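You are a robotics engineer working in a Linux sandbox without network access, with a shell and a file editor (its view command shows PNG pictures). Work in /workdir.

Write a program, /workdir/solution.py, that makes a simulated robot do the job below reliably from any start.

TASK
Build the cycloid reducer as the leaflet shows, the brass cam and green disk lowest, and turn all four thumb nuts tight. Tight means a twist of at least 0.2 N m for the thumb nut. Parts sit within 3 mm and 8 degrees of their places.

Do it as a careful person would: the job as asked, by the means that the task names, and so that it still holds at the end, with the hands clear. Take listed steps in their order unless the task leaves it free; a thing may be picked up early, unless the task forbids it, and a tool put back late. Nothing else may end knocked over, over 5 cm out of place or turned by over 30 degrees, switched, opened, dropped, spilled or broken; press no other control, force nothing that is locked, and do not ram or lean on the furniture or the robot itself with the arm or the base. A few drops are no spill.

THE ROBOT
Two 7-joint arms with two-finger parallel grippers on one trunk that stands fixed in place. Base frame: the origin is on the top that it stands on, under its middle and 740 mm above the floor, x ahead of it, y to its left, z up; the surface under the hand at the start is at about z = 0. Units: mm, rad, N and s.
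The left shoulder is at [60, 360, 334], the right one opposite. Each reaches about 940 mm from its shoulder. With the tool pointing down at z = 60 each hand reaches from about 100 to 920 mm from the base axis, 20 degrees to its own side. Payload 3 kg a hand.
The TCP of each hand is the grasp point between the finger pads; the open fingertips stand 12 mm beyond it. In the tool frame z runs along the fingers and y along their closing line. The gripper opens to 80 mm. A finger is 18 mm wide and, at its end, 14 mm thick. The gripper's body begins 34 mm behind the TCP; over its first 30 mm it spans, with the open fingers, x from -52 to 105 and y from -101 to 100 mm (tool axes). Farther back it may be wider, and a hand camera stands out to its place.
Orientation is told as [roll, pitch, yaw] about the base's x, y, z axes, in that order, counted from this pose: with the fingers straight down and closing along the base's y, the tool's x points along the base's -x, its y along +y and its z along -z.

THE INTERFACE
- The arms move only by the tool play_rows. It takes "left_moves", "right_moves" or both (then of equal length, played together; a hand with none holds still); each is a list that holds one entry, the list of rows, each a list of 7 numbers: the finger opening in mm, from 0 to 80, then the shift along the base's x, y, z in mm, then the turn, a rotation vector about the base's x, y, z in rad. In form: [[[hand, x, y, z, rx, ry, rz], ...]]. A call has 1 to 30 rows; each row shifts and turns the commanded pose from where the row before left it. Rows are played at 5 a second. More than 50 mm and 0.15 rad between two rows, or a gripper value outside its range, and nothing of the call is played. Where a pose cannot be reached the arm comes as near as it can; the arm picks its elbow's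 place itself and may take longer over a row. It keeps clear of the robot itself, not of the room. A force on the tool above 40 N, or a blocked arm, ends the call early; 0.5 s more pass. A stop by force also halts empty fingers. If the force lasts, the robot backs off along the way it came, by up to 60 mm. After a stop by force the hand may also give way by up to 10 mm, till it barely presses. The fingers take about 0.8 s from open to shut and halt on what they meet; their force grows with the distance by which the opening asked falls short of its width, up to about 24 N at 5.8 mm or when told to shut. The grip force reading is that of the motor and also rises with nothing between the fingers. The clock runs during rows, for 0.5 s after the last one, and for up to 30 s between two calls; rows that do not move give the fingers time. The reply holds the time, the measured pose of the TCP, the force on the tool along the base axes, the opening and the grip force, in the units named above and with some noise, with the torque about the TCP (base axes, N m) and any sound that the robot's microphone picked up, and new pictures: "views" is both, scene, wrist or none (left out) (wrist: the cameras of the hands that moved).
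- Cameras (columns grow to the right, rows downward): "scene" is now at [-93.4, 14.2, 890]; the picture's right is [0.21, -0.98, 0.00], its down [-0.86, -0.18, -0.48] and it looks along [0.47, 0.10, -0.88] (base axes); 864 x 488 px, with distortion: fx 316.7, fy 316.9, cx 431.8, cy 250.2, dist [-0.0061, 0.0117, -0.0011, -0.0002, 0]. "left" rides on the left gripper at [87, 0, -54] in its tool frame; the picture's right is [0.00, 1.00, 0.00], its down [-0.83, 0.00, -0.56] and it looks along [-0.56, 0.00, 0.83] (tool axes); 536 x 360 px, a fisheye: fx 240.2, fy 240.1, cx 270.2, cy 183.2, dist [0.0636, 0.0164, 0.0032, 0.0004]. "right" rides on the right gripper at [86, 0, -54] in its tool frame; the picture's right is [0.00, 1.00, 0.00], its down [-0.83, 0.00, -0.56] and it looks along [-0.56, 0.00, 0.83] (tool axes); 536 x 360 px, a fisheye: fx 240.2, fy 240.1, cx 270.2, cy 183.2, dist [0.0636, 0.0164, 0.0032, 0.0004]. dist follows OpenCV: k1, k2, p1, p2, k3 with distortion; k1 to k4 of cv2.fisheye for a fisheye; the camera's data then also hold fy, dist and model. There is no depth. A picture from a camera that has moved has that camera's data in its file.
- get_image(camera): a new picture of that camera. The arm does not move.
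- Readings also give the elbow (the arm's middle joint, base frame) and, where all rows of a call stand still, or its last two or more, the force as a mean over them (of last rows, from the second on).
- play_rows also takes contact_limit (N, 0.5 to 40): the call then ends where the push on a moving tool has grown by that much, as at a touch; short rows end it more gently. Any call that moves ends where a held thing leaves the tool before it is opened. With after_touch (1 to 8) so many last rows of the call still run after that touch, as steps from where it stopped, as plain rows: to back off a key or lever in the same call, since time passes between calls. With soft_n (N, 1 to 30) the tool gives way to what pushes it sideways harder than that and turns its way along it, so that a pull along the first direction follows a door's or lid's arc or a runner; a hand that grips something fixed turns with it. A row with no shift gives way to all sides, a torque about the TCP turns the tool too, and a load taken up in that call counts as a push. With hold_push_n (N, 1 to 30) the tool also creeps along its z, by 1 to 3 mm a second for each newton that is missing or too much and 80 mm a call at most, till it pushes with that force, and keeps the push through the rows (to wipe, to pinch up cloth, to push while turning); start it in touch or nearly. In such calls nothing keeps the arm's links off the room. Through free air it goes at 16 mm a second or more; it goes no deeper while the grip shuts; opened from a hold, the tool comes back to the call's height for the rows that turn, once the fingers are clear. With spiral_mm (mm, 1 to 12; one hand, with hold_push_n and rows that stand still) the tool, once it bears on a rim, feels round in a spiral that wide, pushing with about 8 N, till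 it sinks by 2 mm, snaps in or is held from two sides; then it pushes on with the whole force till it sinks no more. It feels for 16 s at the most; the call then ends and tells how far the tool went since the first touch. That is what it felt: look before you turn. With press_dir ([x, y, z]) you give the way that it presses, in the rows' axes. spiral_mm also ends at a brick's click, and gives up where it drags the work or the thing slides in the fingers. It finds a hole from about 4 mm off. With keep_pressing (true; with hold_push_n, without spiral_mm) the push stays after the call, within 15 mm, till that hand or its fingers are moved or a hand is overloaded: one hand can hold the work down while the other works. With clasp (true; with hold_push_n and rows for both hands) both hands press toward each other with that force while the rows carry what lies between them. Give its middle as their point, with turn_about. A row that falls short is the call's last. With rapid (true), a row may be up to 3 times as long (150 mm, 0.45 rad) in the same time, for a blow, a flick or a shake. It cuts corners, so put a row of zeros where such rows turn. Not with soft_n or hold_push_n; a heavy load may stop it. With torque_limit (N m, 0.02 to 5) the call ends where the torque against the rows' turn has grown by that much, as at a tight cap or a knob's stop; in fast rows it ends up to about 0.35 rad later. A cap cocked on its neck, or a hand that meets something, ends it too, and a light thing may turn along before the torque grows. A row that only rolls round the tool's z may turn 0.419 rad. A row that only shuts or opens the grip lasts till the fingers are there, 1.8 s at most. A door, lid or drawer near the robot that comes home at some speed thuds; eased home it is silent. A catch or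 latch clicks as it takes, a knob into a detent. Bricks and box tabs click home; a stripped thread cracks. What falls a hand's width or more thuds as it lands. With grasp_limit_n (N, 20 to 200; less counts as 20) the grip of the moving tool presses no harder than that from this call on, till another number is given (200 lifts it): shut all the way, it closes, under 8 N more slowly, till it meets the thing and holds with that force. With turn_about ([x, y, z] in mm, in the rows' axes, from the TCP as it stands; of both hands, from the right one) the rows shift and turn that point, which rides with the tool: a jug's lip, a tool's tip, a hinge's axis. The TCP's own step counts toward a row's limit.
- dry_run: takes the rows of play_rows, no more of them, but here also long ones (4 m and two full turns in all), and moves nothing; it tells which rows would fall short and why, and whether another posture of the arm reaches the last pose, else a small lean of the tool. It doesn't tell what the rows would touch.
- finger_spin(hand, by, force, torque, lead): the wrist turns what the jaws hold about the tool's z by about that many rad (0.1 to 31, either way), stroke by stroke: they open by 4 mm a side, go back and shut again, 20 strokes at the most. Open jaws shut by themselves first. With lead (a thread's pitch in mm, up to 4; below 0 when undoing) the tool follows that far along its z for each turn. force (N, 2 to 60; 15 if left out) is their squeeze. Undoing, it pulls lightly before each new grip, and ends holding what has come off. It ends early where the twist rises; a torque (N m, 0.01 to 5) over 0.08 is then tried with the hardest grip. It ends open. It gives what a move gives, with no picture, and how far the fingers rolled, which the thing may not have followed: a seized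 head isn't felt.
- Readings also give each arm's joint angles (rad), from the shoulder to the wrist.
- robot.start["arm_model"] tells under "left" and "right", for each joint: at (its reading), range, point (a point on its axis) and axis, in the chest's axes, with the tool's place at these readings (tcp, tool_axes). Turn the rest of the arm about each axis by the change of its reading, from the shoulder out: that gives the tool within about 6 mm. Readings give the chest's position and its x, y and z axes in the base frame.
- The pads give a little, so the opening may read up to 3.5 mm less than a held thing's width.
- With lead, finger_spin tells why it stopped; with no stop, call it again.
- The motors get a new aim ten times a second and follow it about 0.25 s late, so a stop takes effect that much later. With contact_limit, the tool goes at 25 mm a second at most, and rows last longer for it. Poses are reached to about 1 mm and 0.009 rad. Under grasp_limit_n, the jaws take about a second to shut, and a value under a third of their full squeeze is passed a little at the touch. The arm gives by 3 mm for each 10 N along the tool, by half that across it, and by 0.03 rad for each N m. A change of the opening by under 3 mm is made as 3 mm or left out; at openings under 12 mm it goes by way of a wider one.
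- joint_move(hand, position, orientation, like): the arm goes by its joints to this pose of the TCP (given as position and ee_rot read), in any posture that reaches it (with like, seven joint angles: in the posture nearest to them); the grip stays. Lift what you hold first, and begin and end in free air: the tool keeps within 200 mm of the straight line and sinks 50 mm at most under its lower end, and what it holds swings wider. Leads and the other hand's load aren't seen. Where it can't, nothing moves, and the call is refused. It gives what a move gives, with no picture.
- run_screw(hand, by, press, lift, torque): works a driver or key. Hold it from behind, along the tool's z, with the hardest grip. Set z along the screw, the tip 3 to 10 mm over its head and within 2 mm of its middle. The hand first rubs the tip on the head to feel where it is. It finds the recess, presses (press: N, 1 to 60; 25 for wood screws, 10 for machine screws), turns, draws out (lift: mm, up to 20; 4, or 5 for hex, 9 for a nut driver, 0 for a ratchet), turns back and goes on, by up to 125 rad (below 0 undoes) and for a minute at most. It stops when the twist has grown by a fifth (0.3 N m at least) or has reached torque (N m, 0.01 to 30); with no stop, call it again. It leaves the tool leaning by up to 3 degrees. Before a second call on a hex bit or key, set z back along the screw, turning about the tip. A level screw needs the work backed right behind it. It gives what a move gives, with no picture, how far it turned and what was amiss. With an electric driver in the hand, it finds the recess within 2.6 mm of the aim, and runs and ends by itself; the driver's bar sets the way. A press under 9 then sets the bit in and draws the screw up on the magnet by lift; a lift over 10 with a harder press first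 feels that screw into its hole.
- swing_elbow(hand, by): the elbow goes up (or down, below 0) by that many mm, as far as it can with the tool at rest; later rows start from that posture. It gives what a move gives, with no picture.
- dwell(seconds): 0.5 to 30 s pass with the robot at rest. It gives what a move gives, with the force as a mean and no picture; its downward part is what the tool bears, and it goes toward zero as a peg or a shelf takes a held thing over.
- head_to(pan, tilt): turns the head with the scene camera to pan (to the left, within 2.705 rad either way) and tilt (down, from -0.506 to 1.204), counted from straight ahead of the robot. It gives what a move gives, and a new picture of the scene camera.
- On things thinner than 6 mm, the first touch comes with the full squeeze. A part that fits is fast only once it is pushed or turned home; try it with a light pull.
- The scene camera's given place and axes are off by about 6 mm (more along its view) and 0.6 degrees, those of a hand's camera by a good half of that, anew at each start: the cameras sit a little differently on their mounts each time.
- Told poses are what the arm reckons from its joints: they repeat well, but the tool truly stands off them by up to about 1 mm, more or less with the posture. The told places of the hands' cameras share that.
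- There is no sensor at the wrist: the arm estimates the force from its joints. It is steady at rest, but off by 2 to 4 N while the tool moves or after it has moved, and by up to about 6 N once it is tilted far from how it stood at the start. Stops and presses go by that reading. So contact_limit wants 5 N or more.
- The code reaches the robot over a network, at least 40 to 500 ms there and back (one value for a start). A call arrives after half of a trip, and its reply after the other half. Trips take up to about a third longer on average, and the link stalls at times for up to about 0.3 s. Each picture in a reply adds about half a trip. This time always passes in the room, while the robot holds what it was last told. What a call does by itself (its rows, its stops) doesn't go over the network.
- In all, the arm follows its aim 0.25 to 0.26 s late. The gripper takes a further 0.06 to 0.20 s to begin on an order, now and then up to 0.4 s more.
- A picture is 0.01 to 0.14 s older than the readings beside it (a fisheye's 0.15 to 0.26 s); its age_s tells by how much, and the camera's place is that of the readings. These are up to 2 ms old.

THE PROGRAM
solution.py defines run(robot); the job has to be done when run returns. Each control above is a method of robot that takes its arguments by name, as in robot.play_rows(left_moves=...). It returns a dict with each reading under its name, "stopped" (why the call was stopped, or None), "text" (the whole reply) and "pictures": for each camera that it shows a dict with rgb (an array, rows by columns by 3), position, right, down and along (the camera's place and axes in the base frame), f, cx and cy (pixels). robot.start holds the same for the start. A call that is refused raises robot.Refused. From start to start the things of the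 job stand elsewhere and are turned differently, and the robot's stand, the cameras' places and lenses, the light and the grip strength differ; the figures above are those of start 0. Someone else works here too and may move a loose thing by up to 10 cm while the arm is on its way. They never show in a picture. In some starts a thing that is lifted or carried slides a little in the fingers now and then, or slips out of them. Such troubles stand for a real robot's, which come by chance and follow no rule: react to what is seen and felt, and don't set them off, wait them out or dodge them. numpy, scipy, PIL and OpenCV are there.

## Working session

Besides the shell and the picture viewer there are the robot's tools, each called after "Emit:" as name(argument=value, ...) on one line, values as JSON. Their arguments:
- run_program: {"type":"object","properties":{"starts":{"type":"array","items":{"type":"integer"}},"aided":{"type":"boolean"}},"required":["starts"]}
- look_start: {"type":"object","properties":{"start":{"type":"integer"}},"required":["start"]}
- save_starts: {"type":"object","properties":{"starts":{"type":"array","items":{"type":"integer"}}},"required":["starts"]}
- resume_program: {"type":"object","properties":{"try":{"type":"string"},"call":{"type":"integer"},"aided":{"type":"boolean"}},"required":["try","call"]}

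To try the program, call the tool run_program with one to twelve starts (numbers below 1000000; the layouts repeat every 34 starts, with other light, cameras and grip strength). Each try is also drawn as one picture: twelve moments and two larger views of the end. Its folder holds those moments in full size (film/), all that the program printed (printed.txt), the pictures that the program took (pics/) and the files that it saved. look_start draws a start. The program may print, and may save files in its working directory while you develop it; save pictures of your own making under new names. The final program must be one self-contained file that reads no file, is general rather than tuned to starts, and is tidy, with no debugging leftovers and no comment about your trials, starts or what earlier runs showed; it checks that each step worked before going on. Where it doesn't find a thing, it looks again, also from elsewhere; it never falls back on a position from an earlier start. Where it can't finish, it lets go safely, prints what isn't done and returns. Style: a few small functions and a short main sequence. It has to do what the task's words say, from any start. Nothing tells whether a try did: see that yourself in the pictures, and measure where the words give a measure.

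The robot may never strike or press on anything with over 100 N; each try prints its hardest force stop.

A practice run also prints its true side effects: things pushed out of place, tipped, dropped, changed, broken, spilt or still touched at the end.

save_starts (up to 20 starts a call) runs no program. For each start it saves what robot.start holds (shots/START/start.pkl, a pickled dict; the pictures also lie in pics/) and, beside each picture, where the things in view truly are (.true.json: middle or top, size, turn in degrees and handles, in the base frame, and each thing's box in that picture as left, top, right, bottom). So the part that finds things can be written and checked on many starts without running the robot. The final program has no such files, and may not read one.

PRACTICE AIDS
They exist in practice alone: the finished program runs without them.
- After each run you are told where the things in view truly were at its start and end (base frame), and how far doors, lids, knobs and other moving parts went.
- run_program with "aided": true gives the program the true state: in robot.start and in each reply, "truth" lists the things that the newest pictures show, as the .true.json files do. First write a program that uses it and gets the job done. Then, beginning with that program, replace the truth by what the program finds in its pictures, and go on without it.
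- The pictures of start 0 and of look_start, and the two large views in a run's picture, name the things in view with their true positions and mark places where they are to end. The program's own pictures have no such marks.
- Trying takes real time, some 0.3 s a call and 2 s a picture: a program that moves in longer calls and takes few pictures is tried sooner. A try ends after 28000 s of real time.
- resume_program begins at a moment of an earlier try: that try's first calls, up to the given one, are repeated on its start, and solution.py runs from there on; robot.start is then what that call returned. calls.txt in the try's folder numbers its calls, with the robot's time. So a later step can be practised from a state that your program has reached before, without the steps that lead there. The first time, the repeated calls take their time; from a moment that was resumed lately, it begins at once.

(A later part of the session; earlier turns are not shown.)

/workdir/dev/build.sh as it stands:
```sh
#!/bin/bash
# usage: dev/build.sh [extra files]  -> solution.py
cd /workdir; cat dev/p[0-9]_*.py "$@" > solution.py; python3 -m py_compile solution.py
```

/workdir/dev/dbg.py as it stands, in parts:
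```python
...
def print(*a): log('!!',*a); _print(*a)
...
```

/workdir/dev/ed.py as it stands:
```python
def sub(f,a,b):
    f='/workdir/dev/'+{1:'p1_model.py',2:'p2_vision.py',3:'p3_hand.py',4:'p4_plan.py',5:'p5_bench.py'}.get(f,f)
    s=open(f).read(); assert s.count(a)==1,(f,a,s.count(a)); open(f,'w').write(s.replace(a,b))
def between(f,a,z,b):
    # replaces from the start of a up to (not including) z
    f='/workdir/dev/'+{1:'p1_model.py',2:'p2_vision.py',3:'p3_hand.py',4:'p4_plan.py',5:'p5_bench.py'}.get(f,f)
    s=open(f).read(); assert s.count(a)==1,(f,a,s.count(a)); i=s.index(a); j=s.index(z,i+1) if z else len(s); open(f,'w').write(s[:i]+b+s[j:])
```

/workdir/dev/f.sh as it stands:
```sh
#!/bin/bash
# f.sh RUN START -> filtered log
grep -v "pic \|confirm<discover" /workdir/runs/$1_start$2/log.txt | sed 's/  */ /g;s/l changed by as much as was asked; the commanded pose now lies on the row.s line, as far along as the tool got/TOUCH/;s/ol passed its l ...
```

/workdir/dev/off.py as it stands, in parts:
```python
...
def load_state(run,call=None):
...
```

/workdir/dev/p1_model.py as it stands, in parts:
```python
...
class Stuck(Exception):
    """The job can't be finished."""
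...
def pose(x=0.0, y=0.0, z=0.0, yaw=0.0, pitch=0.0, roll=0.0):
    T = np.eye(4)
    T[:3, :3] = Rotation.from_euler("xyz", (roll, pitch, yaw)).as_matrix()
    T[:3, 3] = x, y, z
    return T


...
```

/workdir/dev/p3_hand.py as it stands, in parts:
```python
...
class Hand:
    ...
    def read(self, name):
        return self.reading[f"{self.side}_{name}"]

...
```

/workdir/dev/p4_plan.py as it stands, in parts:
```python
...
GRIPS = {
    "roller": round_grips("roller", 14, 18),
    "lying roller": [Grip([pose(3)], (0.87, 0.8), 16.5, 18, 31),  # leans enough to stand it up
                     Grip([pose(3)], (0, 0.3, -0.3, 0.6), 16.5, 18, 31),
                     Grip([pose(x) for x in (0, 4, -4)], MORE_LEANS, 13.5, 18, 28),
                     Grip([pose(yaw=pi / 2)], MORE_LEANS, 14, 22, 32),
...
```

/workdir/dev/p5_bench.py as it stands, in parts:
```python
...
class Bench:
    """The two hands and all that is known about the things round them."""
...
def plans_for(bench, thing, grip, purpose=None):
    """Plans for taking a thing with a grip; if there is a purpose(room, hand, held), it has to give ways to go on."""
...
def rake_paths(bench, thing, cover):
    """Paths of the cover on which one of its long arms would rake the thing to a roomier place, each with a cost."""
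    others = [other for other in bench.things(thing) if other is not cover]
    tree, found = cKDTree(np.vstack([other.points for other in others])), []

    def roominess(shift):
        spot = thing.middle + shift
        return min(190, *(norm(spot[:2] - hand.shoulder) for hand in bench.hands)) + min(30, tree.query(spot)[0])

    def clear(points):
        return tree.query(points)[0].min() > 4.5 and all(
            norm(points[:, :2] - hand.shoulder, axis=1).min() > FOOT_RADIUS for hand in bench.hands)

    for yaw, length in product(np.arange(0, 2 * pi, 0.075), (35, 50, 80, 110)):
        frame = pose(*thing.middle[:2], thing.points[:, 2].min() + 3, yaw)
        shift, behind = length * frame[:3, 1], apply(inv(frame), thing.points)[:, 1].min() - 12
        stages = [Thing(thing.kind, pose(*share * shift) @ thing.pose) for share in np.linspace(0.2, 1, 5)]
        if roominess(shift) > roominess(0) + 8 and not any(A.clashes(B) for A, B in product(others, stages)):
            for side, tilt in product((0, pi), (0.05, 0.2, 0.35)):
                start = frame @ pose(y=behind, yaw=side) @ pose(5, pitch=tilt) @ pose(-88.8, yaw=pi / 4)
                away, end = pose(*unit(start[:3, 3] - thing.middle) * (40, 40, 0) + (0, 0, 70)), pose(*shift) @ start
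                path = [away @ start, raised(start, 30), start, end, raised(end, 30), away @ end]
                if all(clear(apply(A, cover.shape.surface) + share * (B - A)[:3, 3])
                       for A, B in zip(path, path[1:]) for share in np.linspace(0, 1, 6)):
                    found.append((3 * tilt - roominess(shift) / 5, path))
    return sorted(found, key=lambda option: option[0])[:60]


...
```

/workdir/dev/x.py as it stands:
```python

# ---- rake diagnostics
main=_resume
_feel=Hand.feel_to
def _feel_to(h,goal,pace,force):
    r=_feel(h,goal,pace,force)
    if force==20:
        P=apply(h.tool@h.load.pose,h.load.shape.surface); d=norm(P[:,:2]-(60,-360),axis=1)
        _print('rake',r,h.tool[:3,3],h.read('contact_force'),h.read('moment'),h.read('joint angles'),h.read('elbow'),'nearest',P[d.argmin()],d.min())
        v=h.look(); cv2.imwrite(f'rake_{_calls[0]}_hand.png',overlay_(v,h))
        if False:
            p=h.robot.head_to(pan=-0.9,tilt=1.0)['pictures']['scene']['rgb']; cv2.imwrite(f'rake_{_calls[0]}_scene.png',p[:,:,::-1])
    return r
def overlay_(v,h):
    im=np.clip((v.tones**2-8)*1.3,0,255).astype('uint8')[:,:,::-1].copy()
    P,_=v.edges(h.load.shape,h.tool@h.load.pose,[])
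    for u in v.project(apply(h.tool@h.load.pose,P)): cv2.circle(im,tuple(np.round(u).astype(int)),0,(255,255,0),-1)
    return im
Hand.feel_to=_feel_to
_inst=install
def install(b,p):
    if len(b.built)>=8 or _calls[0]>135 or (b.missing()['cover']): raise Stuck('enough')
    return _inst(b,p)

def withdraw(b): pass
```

```bash
cd /workdir; python3 - <<'E'
exec(open('/workdir/dev/ed.py').read())
sub(5,'for side, tilt in product((0, pi), (0.05, 0.2, 0.35)):','for side, tilt, overlap in product((0, pi), (0.05, 0.2, 0.35), (14, 5)):')
sub(5,'pose(5, pitch=tilt)','pose(overlap, pitch=tilt)')
sub(5,'found.append((3 * tilt - roominess(shift) / 5, path))','found.append((3 * tilt - overlap / 2 - roominess(shift) / 5, path))')
E
dev/f.sh 053 104 | grep -v "reaches NO choose\|joint_move" | tail -8 | cut -c1-200;  dev/f.sh 051 127 | grep -v "reaches NO choose\|joint_move" | sed -n '/install GREEN/,/install STEEL/p' | cut -c1-170; cat > dev/t_r7.py <<'E'
exec(open('/workdir/dev/off.py').read())
B=load_state('051_start104',454)
for h in B.hands: h.goal=h.home
th=[t for t in B.loose if t.part=='roller'][0]; cover=[t for t in B.loose if t.part=='cover'][0]
def desc(p): return (round(np.degrees(np.arctan2(*(p[3]-p[2])[1::-1,3]))),round(norm((p[3]-p[2])[:2,3])))
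if len(sys.argv)>1: th.pose=pose(166,-278)
t=time.time(); paths=rake_paths(B,th,cover); print(time.time()-t,len(paths),[(float(round(c,1)),*desc(p)) for c,p in paths[:20]])
P=plans_for(B,cover,GRIPS['cover'][0],partial(rakings,B,paths))
for p in P[:4]: print(' ',p.picks[0].hand.side,round(p.cost,1),[(float(round(e.cost,1)),*desc(e.path),e.path[2][:3,3].round().tolist()) for e in p.ends[:4]])
E
(timeout 100 python3 dev/t_r7.py > /tmp/a.txt 2>&1 &  timeout 100 python3 dev/t_r7.py 1 > /tmp/b.txt 2>&1; wait); cat /tmp/a.txt /tmp/b.txt
```

```text
 fit inspect cover 0.97 [ 1.2 0. -0.3 -0. -0.2 -0. ] at [ 51.2 0. 14.8]
 feel_to [ 0.1 -0.3 -0.2 -0.1 0.1 -0.2] l [ 271.5 -397. 71.8] F [-2. 0.8 -2.3] w 17.4 el 32 
 feel_to [ 0.1 -0. -0.1 -0.1 0.1 -0.2] l [ 271.5 -396.7 41.9] F [-2.3 1.1 -1.1] w 17.4 el 30 
 feel_to [ 0.4 -0.2 0. -0.1 0. -0.2] l [ 282.1 -348. 42. ] F [-2.4 -0.8 -1.2] w 17.4 el 41 
 > put_aside tilt 0.01 call 54
 move FAILED <follow l [ 309.4 41. 34.8] F [-0.7 0.1 0.2] w 0.0 el 11 stopped in row 14 (left hand): the held thing left the tool; the commanded pose is now the measured one [0.824, 0.318, 0
!! Trying again: the part slipped out of the fingers.
!! Not done: enough. Still to fit: roller, brass cam, green disk, steel cam, yellow disk, flange, bearing, cover, nut, nut, nut, nut. No nut is tight yet.
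 > install GREEN DISK call 348
 > grasp right green disk [147. 179.1 -0. ] tilt 0.00 grip [0] polar [522.8 83. 17. 3.6 0. -0. ] call 350
 feel_to [-0.7 0.1 -0.3 -0.1 0. 0.2] r [ 123.5 158.2 51.7] F [-1. 1.1 2.8] w 46.2 el 42 
 fit confirm<close_in green disk 0.87 [ 0. 0.4 -0. -0. -0. 0.1] at [147.1 178.1 -0. ]
 fit confirm<close_in green disk 0.86 [ 0. 0.7 -0. -0. -0. 0. ] at [147. 178.4 -0.1]
 feel_to [ 0.2 -0.1 -0.4 -0.2 0. 0. ] r [ 124.4 157.9 26.5] F [-0.7 0.6 0.4] w 46.2 el 43 
 feel_to [-0.3 0.2 -0.1 -0.2 0. 0. ] r [ 123.9 158.2 16.8] F [-0.4 0.6 1.9] w 46.2 el 44 
 grip r [ 123.8 158.2 16.8] F [-0.2 0.8 2.1] w 35.4 el 44 
 fit inspect green disk 0.74 [-0.2 -0.2 -0.4 -0.3 -0.2 -0.6] at [ 0.3 -31. 17.2]
 fit inspect green disk 0.73 [-0. -0. -0. -0. -0. -0.] at [ 0.3 -31.1 17.3]
 fit inspect green disk 0.77 [-0. -0. -0.1 0. 0.2 -0.2] at [ 0.3 -31.1 17.3]
 fit true_seat BASE 0.83 [ 0.7 -0.4 -0.1 -0.1 0.1 0. ] at [ 310.3 49.6 0. ]
 feel_to [-0.1 0. -0.1 0.1 -0.3 -0.2] r [ 296.9 18.7 109.4] F [-1.2 -0.6 0.2] w 35.4 el 5 
 best_of check_seat green disk [3]/9
 fit check_seat green disk 0.49 [ 0.3 0.3 -0.2 -0.4 3.8 -0.3] at [ 310.3 46.2 86.8]
 best_of check_seat green disk [3]/9
 fit check_seat green disk 0.43 [ 0.1 0.2 -0.4 -0.4 3. 0. ] at [ 310.4 46.4 86.6]
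 best_of check_seat green disk [3]/9
 fit check_seat green disk 0.40 [ 0.1 -0. -0.5 -0.7 2.8 0. ] at [ 310.3 46.6 86.5]
 best_of tilted_pose green disk [9]/18
 fit tilted_pose green disk 0.78 [-0. -0. 0. -0. 0.1 -0.1] at [ 310.4 46.9 84.1]
 tilted green disk 0.78 [ 310. 46.5 88.6] tilt 0.14 call 377
 best_of tilted_pose green disk [9]/18
 fit tilted_pose green disk 0.79 [-0. -0. 0. 0.3 0.1 0.4] at [ 310.4 46.9 84.1]
 tilted green disk 0.79 [ 310. 46.5 88.6] tilt 0.14 call 377
 best_of tilted_pose green disk [9]/18
 fit tilted_pose green disk 0.29 [ 0.1 0.1 0.2 1. -0.1 0. ] at [ 320.3 48.1 72.9]
 tilted green disk 0.29 [ 317.3 47.7 76.3] tilt 0.72 call 377
 best_of tilted_pose green disk [9]/18
 fit tilted_pose green disk 0.28 [-0. 0.1 -0.2 -0.3 -0.4 -0. ] at [ 315.9 51. 76.9]
 tilted green disk 0.28 [ 319.7 53.2 75.8] tilt 1.80 call 377
!! Trying again: the green disk is not on its seat.
 > install GREEN DISK call 377
 > nudge [-0.4 -0.8 6.1 -7.6 -2.5 -0. ] call 377
 feel_to [ 0.3 -0.2 0.4 -0.2 0. -0.1] r [ 309.8 46.7 99.5] F [-0.9 0.5 2.3] w 46.0 el 17 
 best_of check_seat green disk [0]/9
 fit check_seat green disk 0.90 [-1.3 -1. -0.1 0.1 -0.4 -0.1] at [ 311. 46.2 78. ]
 > install STEEL CAM call 385
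14.688762664794922 3 [(-36.1, 78, 35), (-35.8, 82, 35), (-35.3, 82, 35)]
  left 20.9 [(19.2, 82, 35, [277.0, -389.0, 41.0]), (22.8, 78, 35, [271.0, -397.0, 41.0])]
  left 21.9 [(20.1, 82, 35, [277.0, -389.0, 41.0]), (23.7, 78, 35, [271.0, -397.0, 41.0])]
  left 37.3 [(33.3, 82, 35, [204.0, -379.0, 29.0]), (35.7, 78, 35, [200.0, -381.0, 29.0]), (42.0, 82, 35, [276.0, -388.0, 43.0])]
  left 46.8 [(42.9, 82, 35, [276.0, -388.0, 43.0])]
17.59363579750061 5 [(-41.9, 18, 35), (-41.4, 18, 35), (-41.3, 61, 35), (-41.1, 65, 35), (-40.8, 61, 35)]
```

```bash
cd /workdir; python3 - <<'E'
s="""
# ---- rake test
main=_resume
_inst=install
def install(b,p):
    if len(b.built)>=8 or _calls[0]>150 or _time.process_time()>260: raise Stuck('enough')
    return _inst(b,p)
_look_at=Bench.look_at; _looks=[0]
def _la(b,*a):
    _looks[0]+=1
    if _looks[0]>14: raise Stuck('enough looks')
    return _look_at(b,*a)
Bench.look_at=_la
def withdraw(b): pass
"""
open('/workdir/dev/x.py','w').write(s)
E
dev/build.sh dev/dbg.py dev/res.py dev/x.py
```

```text
(no output)
```

Emit:
resume_program(try="051_start104", call=454)

```text
start 104: the program ran to its end; ended at 1275 s after 97 calls; force stops 0; side effects: none; picture: runs/054_start104/film.png
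truly, at the start (base frame, mm): ring roller middle [206.0, -112.0, 11.0], turned -51.0 degrees; ring roller middle [515.0, -252.0, 11.0], turned 6.0 degrees; ring roller middle [398.0, -613.0, 11.0], turned 72.0 degrees; ring roller middle [198.0, -550.0, 11.0], turned 176.0 degrees; ring roller middle [475.0, -179.0, 11.0], turned 150.0 degrees; ring roller middle [258.0, -282.0, 11.0], turned 90.0 degrees; ring roller middle [159.0, -195.0, 11.0], turned -61.0 degrees; ring roller middle [169.0, -318.0, 11.0], turned -133.0 degrees; brass cam middle [126.0, -65.0, 5.0], turned 53.0 degrees; lobed disk middle [134.0, 167.0, 4.0], turned 136.0 degrees; lobed disk middle [393.0, 271.0, 4.0], turned 37.0 degrees; output flange middle [472.0, -68.0, 25.0], turned 50.0 degrees; ball bearing middle [429.0, -361.0, 6.0], turned 6.0 degrees; spider cover middle [461.0, 102.0, 4.0], turned -96.0 degrees; thumb nut middle [412.0, -298.0, 6.0], turned 14.0 degrees; thumb nut middle [467.0, -241.0, 6.0], turned -102.0 degrees
truly, at the end (base frame, mm): ring roller middle [270.0, -110.0, 89.0], turned 20.0 degrees; ring roller middle [350.0, -110.0, 89.0], turned 75.0 degrees; ring roller middle [310.0, -94.0, 89.0], turned 162.0 degrees; ring roller middle [310.0, -206.0, 89.0], turned -94.0 degrees; ring roller middle [254.0, -150.0, 89.0], turned 162.0 degrees; ring roller middle [270.0, -189.0, 89.0], turned -126.0 degrees; ring roller middle [366.0, -150.0, 89.0], turned -141.0 degrees; ring roller middle [349.0, -189.0, 89.0], turned 1.0 degrees; brass cam middle [126.0, -65.0, 5.0], turned 53.0 degrees; lobed disk middle [134.0, 167.0, 4.0], turned 136.0 degrees; steel cam middle [84.0, -11.0, 5.0], turned 99.0 degrees; lobed disk middle [393.0, 271.0, 4.0], turned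 37.0 degrees; output flange middle [472.0, -68.0, 25.0], turned 50.0 degrees; ball bearing middle [429.0, -361.0, 6.0], turned 6.0 degrees; spider cover middle [320.0, 91.0, 4.0], turned -102.0 degrees; thumb nut middle [412.0, -298.0, 6.0], turned 14.0 degrees
Trying again: the roller is not quite where it was.
Not done: enough. Still to fit: brass cam, green disk, steel cam, yellow disk, flange, bearing, cover, nut, nut, nut, nut. No nut is tight yet.
calls 97 cpu 115
```

```bash
cd /workdir; dev/build.sh; wc -l solution.py; awk 'length>120' solution.py | wc -l; python3 -m pyflakes solution.py 2>&1 | head; grep -n "open(\|pickle\|imwrite\|truth\|print(" solution.py; grep -n -i "trial\|start [0-9]\|run 0\|layout" solution.py; sed -n 1,30p solution.py; python3 -c "
import random; print([random.SystemRandom().randrange(200,1000000) for _ in range(10)])" | tee /tmp/st.txt; python3 -c "print([s%34 for s in eval(open('/tmp/st.txt').read())])"
```

```text
1703 solution.py
0
python3.13: No module named pyflakes
1673:            print(f"Trying again: {mishap}.")
1699:        print(f"Not done: {len(slack)} of the nuts did not come tight." if slack else "The reducer is built and tight.")
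1701:        print(f"Not done: {trouble}. Still to fit: {', '.join(ORDER[len(bench.built):])}. No nut is tight yet.")
"""Builds the cycloid reducer of the leaflet with two arms. Lengths are in mm, poses are 4 x 4 matrices."""
from collections import Counter, namedtuple
from contextlib import suppress
from copy import copy
from functools import cached_property, lru_cache, partial
from itertools import product

import cv2
import numpy as np
from numpy import cos, pi, sin
from numpy.linalg import inv, norm
from scipy.ndimage import label, maximum_filter
from scipy.optimize import least_squares
from scipy.spatial import cKDTree
from scipy.spatial.transform import Rotation


class Failed(Exception):
    """A step did not work out, but may at another go."""


class Stuck(Exception):
    """The job can't be finished."""


# ---------------------------------------------------------------- poses

def pose(x=0.0, y=0.0, z=0.0, yaw=0.0, pitch=0.0, roll=0.0):
    T = np.eye(4)
    T[:3, :3] = Rotation.from_euler("xyz", (roll, pitch, yaw)).as_matrix()
[303507, 218006, 844517, 473490, 451320, 756485, 166100, 88397, 436670, 168689]
[23, 32, 25, 6, 4, 19, 10, 31, 8, 15]
```

Emit:
run_program(starts=[303507,218006,844517,473490,451320,756485,166100,88397,436670,168689])

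```text
start 303507: the program ran to its end; ended at 3432 s after 1092 calls; force stops 0; side effects: none; picture: runs/055_start303507/film.png
truly, at the start (base frame, mm): ring roller middle [120.0, -21.0, 11.0], turned 142.0 degrees; ring roller middle [459.0, 154.0, 11.0], turned 22.0 degrees; ring roller middle [208.0, -3.0, 11.0], turned -82.0 degrees; ring roller middle [305.0, -427.0, 11.0], turned 74.0 degrees; ring roller middle [391.0, -201.0, 11.0], turned 1.0 degrees; ring roller middle [522.0, -40.0, 11.0], turned -3.0 degrees; ring roller middle [351.0, -150.0, 11.0], turned 18.0 degrees; ring roller middle [449.0, -341.0, 11.0], turned 84.0 degrees; brass cam middle [367.0, 240.0, 5.0], turned -103.0 degrees; lobed disk middle [209.0, 248.0, 4.0], turned 71.0 degrees; steel cam middle [514.0, 107.0, 5.0], turned 83.0 degrees; lobed disk middle [221.0, 470.0, 4.0], turned -59.0 degrees; output flange middle [425.0, -140.0, 25.0], turned -90.0 degrees; ball bearing middle [411.0, -261.0, 6.0], turned -117.0 degrees; spider cover middle [450.0, -13.0, 4.0], turned -175.0 degrees; thumb nut middle [551.0, -285.0, 6.0], turned -60.0 degrees
truly, at the end (base frame, mm): ring roller middle [310.0, 106.0, 89.0], turned 165.0 degrees; ring roller middle [366.0, 50.0, 89.0], turned 22.0 degrees; ring roller middle [310.0, -6.0, 89.0], turned -37.0 degrees; ring roller middle [270.0, 90.0, 89.0], turned -162.0 degrees; ring roller middle [350.0, 90.0, 89.0], turned -9.0 degrees; ring roller middle [254.0, 50.0, 89.0], turned 77.0 degrees; ring roller middle [270.0, 10.0, 89.0], turned 84.0 degrees; ring roller middle [350.0, 11.0, 89.0], turned 152.0 degrees; lobed disk middle [308.0, 47.0, 82.0], turned 12.0 degrees; lobed disk middle [311.0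, 52.0, 91.0], turned -39.0 degrees; output flange middle [309.0, 50.0, 105.0], turned -91.0 degrees; ball bearing middle [309.0, 50.0, 108.0], turned -116.0 degrees; spider cover middle [310.0, 50.0, 107.0], turned -90.0 degrees; thumb nut middle [367.0, 107.0, 117.0], turned -48.0 degrees; thumb nut middle [253.0, -7.0, 117.0], turned -44.0 degrees; thumb nut middle [253.0, 107.0, 117.0], turned -29.0 degrees
Trying again: the part slipped out of the fingers.
Trying again: the cover was missed.
Trying again: the part slipped out of the fingers.
Trying again: the cover is not on its seat.
Trying again: the cover is not on its seat.
Trying again: the right hand did not get to its place.
The reducer is built and tight.

start 218006: the program ran to its end; ended at 2041 s after 733 calls; force stops 0; side effects: none; picture: runs/055_start218006/film.png
truly, at the start (base frame, mm): ring roller middle [111.0, 20.0, 11.0], turned 103.0 degrees; ring roller middle [445.0, -299.0, 11.0], turned 144.0 degrees; ring roller middle [218.0, -114.0, 11.0], turned 24.0 degrees; ring roller middle [148.0, -151.0, 11.0], turned -36.0 degrees; ring roller middle [405.0, -16.0, 11.0], turned -56.0 degrees; ring roller middle [318.0, -294.0, 17.0], turned 30.0 degrees; ring roller middle [187.0, -7.0, 11.0], turned -33.0 degrees; ring roller middle [50.0, -104.0, 11.0], turned -104.0 degrees; brass cam middle [208.0, 52.0, 5.0], turned -150.0 degrees; lobed disk middle [215.0, 466.0, 4.0], turned 140.0 degrees; steel cam middle [513.0, 364.0, 5.0], turned 118.0 degrees; lobed disk middle [393.0, 431.0, 4.0], turned -84.0 degrees; output flange middle [493.0, -145.0, 25.0], turned -180.0 degrees; ball bearing middle [309.0, -373.0, 6.0], turned 138.0 degrees; spider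 cover middle [380.0, 231.0, 4.0], turned -105.0 degrees; thumb nut middle [498.0, 28.0, 6.0], turned 89.0 degrees
truly, at the end (base frame, mm): ring roller middle [310.0, 106.0, 89.0], turned 89.0 degrees; ring roller middle [270.0, 90.0, 89.0], turned -156.0 degrees; ring roller middle [270.0, 10.0, 89.0], turned 10.0 degrees; ring roller middle [350.0, 10.0, 89.0], turned 19.0 degrees; ring roller middle [310.0, -6.0, 89.0], turned -77.0 degrees; ring roller middle [350.0, 90.0, 89.0], turned 42.0 degrees; ring roller middle [366.0, 50.0, 89.0], turned -144.0 degrees; ring roller middle [254.0, 50.0, 89.0], turned -128.0 degrees; lobed disk middle [308.0, 46.0, 82.0], turned 13.0 degrees; lobed disk middle [312.0, 53.0, 91.0], turned 13.0 degrees; output flange middle [310.0, 49.0, 105.0], turned 168.0 degrees; ball bearing middle [310.0, 50.0, 108.0], turned 149.0 degrees; spider cover middle [310.0, 51.0, 107.0], turned -180.0 degrees; thumb nut middle [367.0, -7.0, 117.0], turned 5.0 degrees; thumb nut middle [253.0, 107.0, 117.0], turned -59.0 degrees; thumb nut middle [253.0, -7.0, 117.0], turned -48.0 degrees
The reducer is built and tight.

start 844517: the program ran to its end; ended at 2029 s after 791 calls; force stops 0; side effects: none; picture: runs/055_start844517/film.png
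truly, at the start (base frame, mm): ring roller middle [403.0, -73.0, 11.0], turned 56.0 degrees; ring roller middle [427.0, -255.0, 11.0], turned -172.0 degrees; ring roller middle [458.0, -184.0, 11.0], turned 81.0 degrees; ring roller middle [434.0, -292.0, 11.0], turned -112.0 degrees; ring roller middle [136.0, -21.0, 11.0], turned -18.0 degrees; ring roller middle [317.0, 157.0, 9.0], turned 164.0 degrees; ring roller middle [165.0, 54.0, 11.0], turned 173.0 degrees; ring roller middle [207.0, -7.0, 11.0], turned 142.0 degrees; brass cam middle [227.0, 43.0, 5.0], turned 171.0 degrees; lobed disk middle [148.0, 180.0, 4.0], turned -164.0 degrees; steel cam middle [431.0, 114.0, 5.0], turned -94.0 degrees; lobed disk middle [205.0, 467.0, 4.0], turned 140.0 degrees; output flange middle [527.0, -319.0, 25.0], turned -144.0 degrees; ball bearing middle [423.0, 45.0, 6.0], turned 115.0 degrees; spider cover middle [478.0, 410.0, 4.0], turned -71.0 degrees; thumb nut middle [399.0, -166.0, 6.0], turned -107.0 degrees
truly, at the end (base frame, mm): ring roller middle [270.0, 90.0, 89.0], turned 90.0 degrees; ring roller middle [310.0, 106.0, 89.0], turned -115.0 degrees; ring roller middle [350.0, 90.0, 89.0], turned 70.0 degrees; ring roller middle [350.0, 11.0, 89.0], turned -34.0 degrees; ring roller middle [366.0, 50.0, 89.0], turned -51.0 degrees; ring roller middle [270.0, 11.0, 89.0], turned -90.0 degrees; ring roller middle [310.0, -6.0, 89.0], turned -86.0 degrees; ring roller middle [254.0, 50.0, 89.0], turned -151.0 degrees; lobed disk middle [311.0, 48.0, 82.0], turned -141.0 degrees; lobed disk middle [308.0, 54.0, 91.0], turned 167.0 degrees; output flange middle [310.0, 50.0, 105.0], turned -90.0 degrees; ball bearing middle [310.0, 50.0, 108.0], turned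 104.0 degrees; spider cover middle [310.0, 49.0, 107.0], turned -90.0 degrees; thumb nut middle [367.0, 107.0, 117.0], turned -116.0 degrees; thumb nut middle [253.0, -7.0, 117.0], turned 137.0 degrees; thumb nut middle [367.0, -7.0, 117.0], turned -27.0 degrees
Trying again: the spot is not free.
Trying again: the spot is not free.
Trying again: the brass cam is not quite where it was.
The reducer is built and tight.

start 473490: the program ran to its end; ended at 1115 s after 648 calls; force stops 0; side effects: none; picture: runs/055_start473490/film.png
truly, at the start (base frame, mm): ring roller middle [551.0, -229.0, 11.0], turned -83.0 degrees; ring roller middle [501.0, 163.0, 11.0], turned 41.0 degrees; ring roller middle [447.0, -114.0, 11.0], turned 61.0 degrees; ring roller middle [212.0, -190.0, 9.0], turned 76.0 degrees; ring roller middle [271.0, 242.0, 11.0], turned 150.0 degrees; ring roller middle [453.0, 47.0, 11.0], turned 84.0 degrees; ring roller middle [203.0, -7.0, 11.0], turned -33.0 degrees; ring roller middle [131.0, 14.0, 11.0], turned -26.0 degrees; brass cam middle [172.0, 211.0, 5.0], turned 172.0 degrees; lobed disk middle [378.0, 184.0, 4.0], turned 172.0 degrees; steel cam middle [149.0, 69.0, 5.0], turned -122.0 degrees; lobed disk middle [213.0, 462.0, 4.0], turned -147.0 degrees; output flange middle [451.0, -18.0, 25.0], turned 177.0 degrees; ball bearing middle [300.0, -418.0, 6.0], turned -113.0 degrees; spider cover middle [483.0, 391.0, 4.0], turned 35.0 degrees; thumb nut middle [490.0, -119.0, 6.0], turned 99.0 degrees
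truly, at the end (base frame, mm): 
Trying again: the roller is not as it was.
Trying again: the part slipped out of the fingers.
Trying again: the part slipped out of the fingers.
Trying again: the right hand did not get to its place.
Trying again: the nut cannot be reached from here.
Not done: the nut cannot be reached. Still to fit: nut. No nut is tight yet.

start 451320: the program ran to its end; ended at 2177 s after 854 calls; force stops 1, the hardest at 40 N; side effects: none; picture: runs/055_start451320/film.png
truly, at the start (base frame, mm): ring roller middle [401.0, -164.0, 11.0], turned -122.0 degrees; ring roller middle [417.0, 18.0, 11.0], turned 136.0 degrees; ring roller middle [282.0, -313.0, 11.0], turned 122.0 degrees; ring roller middle [373.0, -363.0, 11.0], turned 125.0 degrees; ring roller middle [491.0, 21.0, 11.0], turned 132.0 degrees; ring roller middle [470.0, -254.0, 11.0], turned -8.0 degrees; ring roller middle [296.0, 221.0, 11.0], turned -121.0 degrees; brass cam middle [88.0, 188.0, 5.0], turned 170.0 degrees; lobed disk middle [390.0, 258.0, 4.0], turned -83.0 degrees; steel cam middle [69.0, 64.0, 5.0], turned -5.0 degrees; lobed disk middle [272.0, 575.0, 4.0], turned 154.0 degrees; output flange middle [461.0, 116.0, 25.0], turned -112.0 degrees; ball bearing middle [402.0, -71.0, 6.0], turned -80.0 degrees; spider cover middle [511.0, 451.0, 4.0], turned 163.0 degrees; thumb nut middle [477.0, -65.0, 6.0], turned -166.0 degrees; thumb nut middle [415.0, -288.0, 6.0], turned -147.0 degrees
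truly, at the end (base frame, mm): ring roller middle [310.0, 156.0, 89.0], turned -77.0 degrees; ring roller middle [254.0, 100.0, 89.0], turned 113.0 degrees; ring roller middle [350.0, 60.0, 89.0], turned 171.0 degrees; ring roller middle [270.0, 60.0, 89.0], turned -153.0 degrees; ring roller middle [366.0, 100.0, 89.0], turned 97.0 degrees; ring roller middle [270.0, 140.0, 89.0], turned 49.0 degrees; ring roller middle [350.0, 140.0, 89.0], turned 47.0 degrees; ring roller middle [310.0, 44.0, 89.0], turned -33.0 degrees; lobed disk middle [311.0, 98.0, 82.0], turned -141.0 degrees; lobed disk middle [309.0, 103.0, 91.0], turned 167.0 degrees; output flange middle [310.0, 101.0, 105.0], turned -141.0 degrees; ball bearing middle [310.0, 101.0, 108.0], turned -68.0 degrees; spider cover middle [310.0, 100.0, 107.0], turned 90.0 degrees; thumb nut middle [367.0, 43.0, 117.0], turned -172.0 degrees; thumb nut middle [253.0, 157.0, 117.0], turned -100.0 degrees; thumb nut middle [253.0, 43.0, 117.0], turned -120.0 degrees
Trying again: the roller was missed.
Trying again: the roller was missed.
Trying again: the roller is not as it was.
Trying again: the right hand did not get to its place.
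Trying again: the green disk is not on its seat.
The reducer is built and tight.

start 756485: the program ran to its end; ended at 2033 s after 787 calls; force stops 0; side effects: none; picture: runs/055_start756485/film.png
truly, at the start (base frame, mm): ring roller middle [369.0, -94.0, 11.0], turned 123.0 degrees; ring roller middle [192.0, 82.0, 11.0], turned -69.0 degrees; ring roller middle [274.0, -366.0, 11.0], turned 24.0 degrees; ring roller middle [464.0, -401.0, 11.0], turned 2.0 degrees; ring roller middle [497.0, 16.0, 11.0], turned -50.0 degrees; ring roller middle [145.0, -70.0, 11.0], turned 37.0 degrees; ring roller middle [473.0, -263.0, 11.0], turned 42.0 degrees; ring roller middle [194.0, -73.0, 11.0], turned -99.0 degrees; brass cam middle [162.0, 221.0, 5.0], turned 155.0 degrees; lobed disk middle [288.0, 254.0, 4.0], turned -47.0 degrees; steel cam middle [190.0, 36.0, 5.0], turned 166.0 degrees; lobed disk middle [250.0, 525.0, 4.0], turned 174.0 degrees; output flange middle [443.0, -73.0, 25.0], turned 176.0 degrees; ball bearing middle [642.0, -380.0, 6.0], turned 8.0 degrees; spider cover middle [464.0, 288.0, 4.0], turned -104.0 degrees; thumb nut middle [93.0, -210.0, 6.0], turned -67.0 degrees
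truly, at the end (base frame, mm): ring roller middle [254.0, 50.0, 89.0], turned 168.0 degrees; ring roller middle [350.0, 90.0, 89.0], turned -1.0 degrees; ring roller middle [270.0, 10.0, 89.0], turned -7.0 degrees; ring roller middle [310.0, 106.0, 89.0], turned 114.0 degrees; ring roller middle [310.0, -6.0, 89.0], turned -17.0 degrees; ring roller middle [366.0, 50.0, 89.0], turned 41.0 degrees; ring roller middle [270.0, 90.0, 89.0], turned 99.0 degrees; ring roller middle [350.0, 10.0, 89.0], turned -173.0 degrees; lobed disk middle [312.0, 48.0, 82.0], turned -142.0 degrees; lobed disk middle [311.0, 54.0, 91.0], turned 12.0 degrees; output flange middle [310.0, 50.0, 105.0], turned 166.0 degrees; ball bearing middle [310.0, 50.0, 108.0], turned 65.0 degrees; spider cover middle [311.0, 50.0, 107.0], turned -90.0 degrees; thumb nut middle [253.0, -7.0, 117.0], turned -84.0 degrees; thumb nut middle [367.0, 107.0, 117.0], turned -152.0 degrees; thumb nut middle [367.0, -7.0, 117.0], turned -25.0 degrees
Trying again: the part slipped out of the fingers.
Trying again: the yellow disk is not on its seat.
The reducer is built and tight.

start 166100: the program ran to its end; ended at 2050 s after 785 calls; force stops 0; side effects: none; picture: runs/055_start166100/film.png
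truly, at the start (base frame, mm): ring roller middle [123.0, 13.0, 11.0], turned 51.0 degrees; ring roller middle [188.0, -361.0, 9.0], turned -56.0 degrees; ring roller middle [426.0, -233.0, 11.0], turned 57.0 degrees; ring roller middle [145.0, -31.0, 11.0], turned -100.0 degrees; ring roller middle [359.0, -54.0, 11.0], turned -134.0 degrees; ring roller middle [134.0, -87.0, 11.0], turned 121.0 degrees; ring roller middle [94.0, -177.0, 11.0], turned -156.0 degrees; ring roller middle [524.0, -489.0, 11.0], turned -159.0 degrees; brass cam middle [391.0, 184.0, 5.0], turned -19.0 degrees; lobed disk middle [214.0, 220.0, 4.0], turned 53.0 degrees; steel cam middle [431.0, -45.0, 5.0], turned 109.0 degrees; output flange middle [384.0, 40.0, 25.0], turned -162.0 degrees; ball bearing middle [389.0, -376.0, 6.0], turned 3.0 degrees; spider cover middle [434.0, 306.0, 4.0], turned -95.0 degrees; thumb nut middle [84.0, -126.0, 6.0], turned 3.0 degrees; thumb nut middle [373.0, -220.0, 6.0], turned 115.0 degrees
truly, at the end (base frame, mm): 
Trying again: the roller is not as it was.
Trying again: the roller is not quite where it was.
The reducer is built and tight.

start 88397: the program ran to its end; ended at 1973 s after 701 calls; force stops 0; side effects: none; picture: runs/055_start88397/film.png
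truly, at the start (base frame, mm): ring roller middle [242.0, -30.0, 11.0], turned 45.0 degrees; ring roller middle [197.0, -291.0, 11.0], turned 32.0 degrees; ring roller middle [268.0, -283.0, 11.0], turned -11.0 degrees; ring roller middle [388.0, -361.0, 17.0], turned 60.0 degrees; ring roller middle [330.0, -26.0, 11.0], turned -20.0 degrees; ring roller middle [375.0, -263.0, 11.0], turned -52.0 degrees; ring roller middle [449.0, -162.0, 11.0], turned 144.0 degrees; ring roller middle [213.0, -578.0, 11.0], turned -44.0 degrees; brass cam middle [422.0, -76.0, 5.0], turned 60.0 degrees; lobed disk middle [138.0, 2.0, 4.0], turned -96.0 degrees; steel cam middle [368.0, 74.0, 5.0], turned -74.0 degrees; lobed disk middle [167.0, 196.0, 4.0], turned 2.0 degrees; output flange middle [161.0, -136.0, 25.0], turned -21.0 degrees; ball bearing middle [510.0, -581.0, 6.0], turned -126.0 degrees; spider cover middle [479.0, 136.0, 4.0], turned -91.0 degrees; thumb nut middle [488.0, -371.0, 6.0], turned 12.0 degrees
truly, at the end (base frame, mm): ring roller middle [310.0, -206.0, 89.0], turned -32.0 degrees; ring roller middle [271.0, -111.0, 89.0], turned 123.0 degrees; ring roller middle [270.0, -190.0, 89.0], turned 135.0 degrees; ring roller middle [350.0, -110.0, 89.0], turned 93.0 degrees; ring roller middle [366.0, -150.0, 89.0], turned 37.0 degrees; ring roller middle [254.0, -150.0, 89.0], turned 84.0 degrees; ring roller middle [310.0, -94.0, 89.0], turned -160.0 degrees; ring roller middle [350.0, -190.0, 89.0], turned -10.0 degrees; lobed disk middle [311.0, -154.0, 82.0], turned 117.0 degrees; lobed disk middle [311.0, -146.0, 91.0], turned 64.0 degrees; output flange middle [311.0, -151.0, 105.0], turned -90.0 degrees; ball bearing middle [311.0, -151.0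, 108.0], turned -59.0 degrees; spider cover middle [310.0, -150.0, 107.0], turned -90.0 degrees; thumb nut middle [253.0, -93.0, 117.0], turned 22.0 degrees; thumb nut middle [253.0, -207.0, 117.0], turned -142.0 degrees; thumb nut middle [367.0, -207.0, 117.0], turned 115.0 degrees
Trying again: the nut is not as it was.
The reducer is built and tight.

start 436670: the program ran to its end; ended at 2318 s after 806 calls; force stops 0; side effects: none; picture: runs/055_start436670/film.png
truly, at the start (base frame, mm): ring roller middle [530.0, -245.0, 11.0], turned -122.0 degrees; ring roller middle [217.0, -83.0, 11.0], turned 158.0 degrees; ring roller middle [262.0, -204.0, 17.0], turned 12.0 degrees; ring roller middle [284.0, -530.0, 11.0], turned 103.0 degrees; ring roller middle [513.0, -136.0, 11.0], turned 82.0 degrees; ring roller middle [166.0, -52.0, 11.0], turned -34.0 degrees; ring roller middle [180.0, -371.0, 11.0], turned 104.0 degrees; ring roller middle [408.0, -60.0, 11.0], turned 76.0 degrees; brass cam middle [107.0, 25.0, 5.0], turned 116.0 degrees; lobed disk middle [265.0, 319.0, 4.0], turned -97.0 degrees; steel cam middle [566.0, 235.0, 5.0], turned 18.0 degrees; lobed disk middle [77.0, 178.0, 4.0], turned 89.0 degrees; output flange middle [432.0, -298.0, 25.0], turned -148.0 degrees; ball bearing middle [476.0, -43.0, 6.0], turned -83.0 degrees; spider cover middle [351.0, 147.0, 4.0], turned 121.0 degrees; thumb nut middle [568.0, -306.0, 6.0], turned 33.0 degrees
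truly, at the end (base frame, mm): ring roller middle [270.0, -11.0, 89.0], turned -66.0 degrees; ring roller middle [350.0, -90.0, 89.0], turned 81.0 degrees; ring roller middle [366.0, -50.0, 89.0], turned 54.0 degrees; ring roller middle [270.0, -89.0, 89.0], turned -154.0 degrees; ring roller middle [310.0, 6.0, 89.0], turned 4.0 degrees; ring roller middle [254.0, -50.0, 89.0], turned -148.0 degrees; ring roller middle [350.0, -10.0, 89.0], turned -170.0 degrees; ring roller middle [310.0, -106.0, 89.0], turned 25.0 degrees; lobed disk middle [311.0, -52.0, 82.0], turned -142.0 degrees; lobed disk middle [309.0, -48.0, 91.0], turned -141.0 degrees; output flange middle [310.0, -50.0, 105.0], turned -89.0 degrees; ball bearing middle [310.0, -50.0, 108.0], turned -128.0 degrees; spider cover middle [310.0, -49.0, 107.0], turned 90.0 degrees; thumb nut middle [253.0, 7.0, 117.0], turned 81.0 degrees; thumb nut middle [367.0, -107.0, 117.0], turned -96.0 degrees; thumb nut middle [367.0, 7.0, 117.0], turned 67.0 degrees
Trying again: the roller is not as it was.
Trying again: the roller is not as it was.
Trying again: the part slipped out of the fingers.
The reducer is built and tight.

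start 168689: the program ran to its end; ended at 2095 s after 785 calls; force stops 0; side effects: none; picture: runs/055_start168689/film.png
truly, at the start (base frame, mm): ring roller middle [158.0, -198.0, 11.0], turned -147.0 degrees; ring roller middle [431.0, -141.0, 11.0], turned -71.0 degrees; ring roller middle [401.0, -80.0, 11.0], turned -161.0 degrees; ring roller middle [367.0, -286.0, 9.0], turned -103.0 degrees; ring roller middle [214.0, -134.0, 11.0], turned 28.0 degrees; ring roller middle [447.0, -361.0, 11.0], turned 108.0 degrees; ring roller middle [460.0, -403.0, 11.0], turned 148.0 degrees; ring roller middle [371.0, -540.0, 11.0], turned -103.0 degrees; brass cam middle [252.0, 340.0, 5.0], turned -130.0 degrees; lobed disk middle [458.0, 48.0, 4.0], turned 135.0 degrees; steel cam middle [187.0, 325.0, 5.0], turned -46.0 degrees; lobed disk middle [298.0, 213.0, 4.0], turned 174.0 degrees; output flange middle [436.0, -247.0, 25.0], turned -144.0 degrees; ball bearing middle [145.0, -92.0, 6.0], turned 144.0 degrees; spider cover middle [485.0, 242.0, 4.0], turned -3.0 degrees; thumb nut middle [157.0, -283.0, 6.0], turned -91.0 degrees
truly, at the end (base frame, mm): 
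The reducer is built and tight.
```

```bash
cd /workdir; cp solution.py dev/final_055.py; ls runs/055_start166100 runs/055_start166100/film; ls runs/055_start473490/pics | tail -12; for s in 166100 168689 473490; do ls runs/055_start$s/pics/*.png | wc -l; done; tail -5 runs/055_start473490/calls.txt; python3 - <<'E'
import cv2,glob,numpy as np
S=[303507,218006,844517,473490,451320,756485,166100,88397,436670,168689]
ims=[]
for s in S:
    f=sorted(glob.glob(f'/workdir/runs/055_start{s}/film/*.png'))[-1]; im=cv2.imread(f); print(s,f,im.shape)
E
```

```text
runs/055_start166100:
calls.txt
film
film.png
pics
printed.txt
solution.py

runs/055_start166100/film:
00_0s.png
01_47s.png
02_94s.png
03_187s.png
04_293s.png
05_451s.png
06_627s.png
07_869s.png
08_1074s.png
09_1407s.png
10_1665s.png
11_2050s.png
682_right.json
682_right.png
685_right.json
685_right.png
688_right.json
688_right.png
691_right.json
691_right.png
697_left.json
697_left.png
700_left.json
700_left.png
155
154
144
644 1086.2 s play_rows
645 1086.4 s dry_run
646 1089.7 s play_rows
647 1090.7 s play_rows
648 1115.4 s play_rows
303507 /workdir/runs/055_start303507/film/11_3432s.png (400, 640, 3)
218006 /workdir/runs/055_start218006/film/11_2041s.png (400, 640, 3)
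844517 /workdir/runs/055_start844517/film/11_2029s.png (400, 640, 3)
473490 /workdir/runs/055_start473490/film/11_1115s.png (400, 640, 3)
451320 /workdir/runs/055_start451320/film/11_2177s.png (400, 640, 3)
756485 /workdir/runs/055_start756485/film/11_2033s.png (400, 640, 3)
166100 /workdir/runs/055_start166100/film/11_2050s.png (400, 640, 3)
88397 /workdir/runs/055_start88397/film/11_1973s.png (400, 640, 3)
436670 /workdir/runs/055_start436670/film/11_2318s.png (400, 640, 3)
168689 /workdir/runs/055_start168689/film/11_2095s.png (400, 640, 3)
```

View /workdir/runs/055_start473490/film.png

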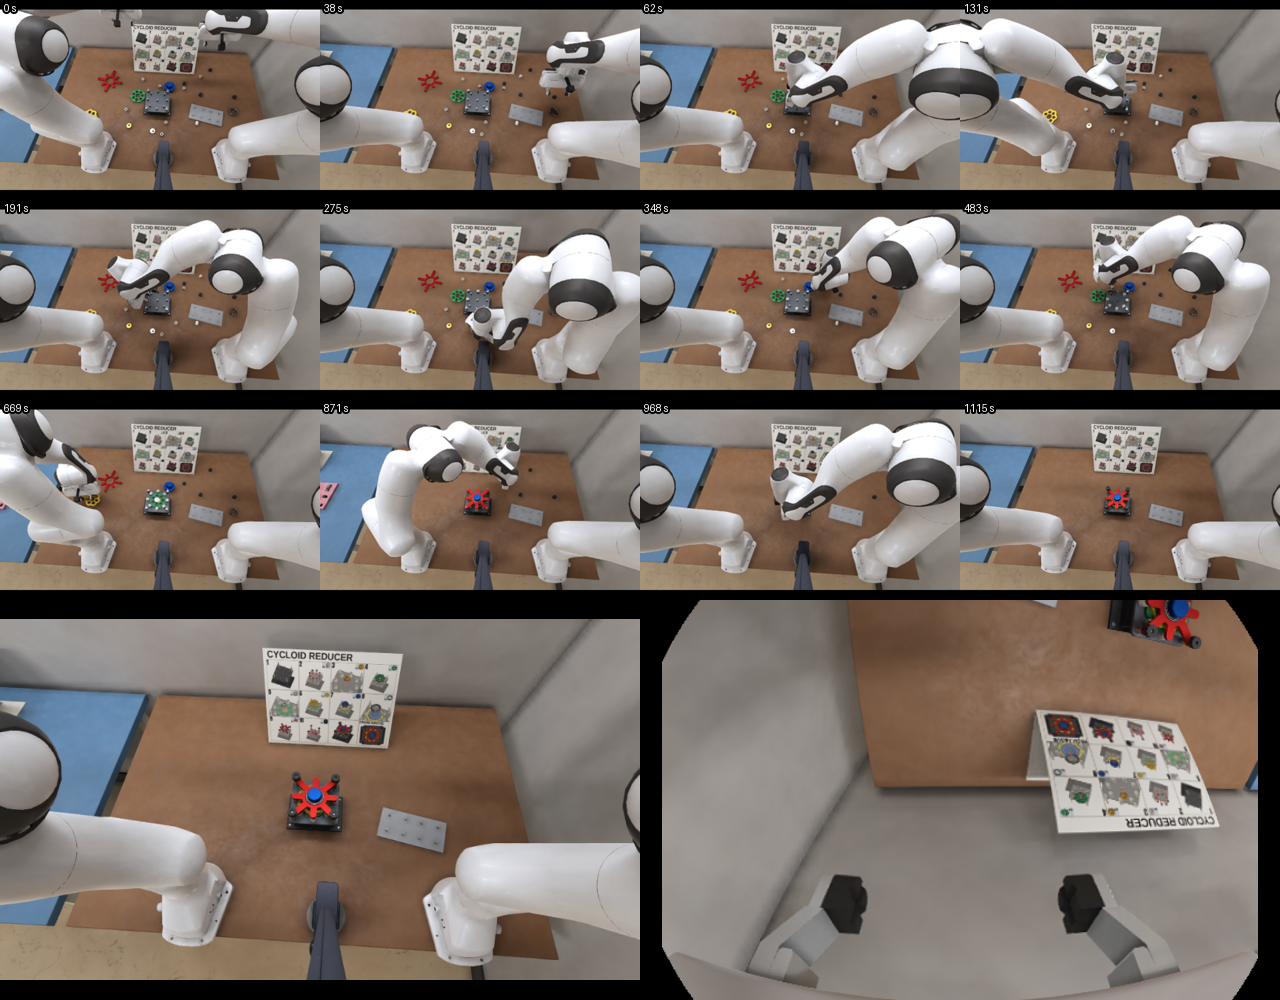

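```bash
cd /workdir; python3 - <<'E'
import cv2,glob,numpy as np
fs=sorted(glob.glob('/workdir/runs/055_start473490/pics/*.png'))[-20:]
ims=[]
for f in fs:
    im=cv2.resize(cv2.imread(f),(402,270),interpolation=cv2.INTER_AREA); cv2.putText(im,f.split('/')[-1],(5,18),0,.55,(0,255,255),1); ims.append(im)
cv2.imwrite('/workdir/pics/a.png',np.vstack([np.hstack(ims[i:i+4]) for i in range(0,20,4)]))
im=cv2.imread('/workdir/runs/055_start473490/film/11_1115s.png'); cv2.imwrite('/workdir/pics/b.png',cv2.resize(im[140:290,240:460],None,fx=5,fy=5,interpolation=cv2.INTER_CUBIC))
E
tail -60 runs/055_start473490/calls.txt | awk '{printf "%s:%s:%s ",$1,$2,$4}'
```

```text
589:966.2:play_rows 590:967.7:play_rows 591:969.3:play_rows 592:970.8:play_rows 593:971.8:play_rows 594:976.1:joint_move 595:977.0:joint_move 596:977.1:dry_run 597:977.2:dry_run 598:977.3:dry_run 599:981.3:play_rows 600:982.2:play_rows 601:985.6:play_rows 602:986.6:play_rows 603:987.6:play_rows 604:989.0:play_rows 605:990.2:play_rows 606:991.7:play_rows 607:993.3:play_rows 608:994.2:play_rows 609:995.9:joint_move 610:996.9:joint_move 611:997.0:dry_run 612:997.1:dry_run 613:1001.0:play_rows 614:1002.0:play_rows 615:1003.3:play_rows 616:1004.5:play_rows 617:1021.9:play_rows 618:1023.9:play_rows 619:1025.4:play_rows 620:1026.9:joint_move 621:1027.9:joint_move 622:1028.0:dry_run 623:1029.9:play_rows 624:1031.3:play_rows 625:1031.8:dry_run 626:1035.4:play_rows 627:1036.4:play_rows 628:1044.6:dry_run 629:1046.6:play_rows 630:1047.5:play_rows 631:1047.7:dry_run 632:1050.9:play_rows 633:1051.8:play_rows 634:1052.0:dry_run 635:1055.2:play_rows 636:1056.2:play_rows 637:1065.8:dry_run 638:1071.2:play_rows 639:1072.1:play_rows 640:1077.8:play_rows 641:1079.4:joint_move 642:1079.5:dry_run 643:1084.8:play_rows 644:1086.2:play_rows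 645:1086.4:dry_run 646:1089.7:play_rows 647:1090.7:play_rows 648:1115.4:play_rows 
```

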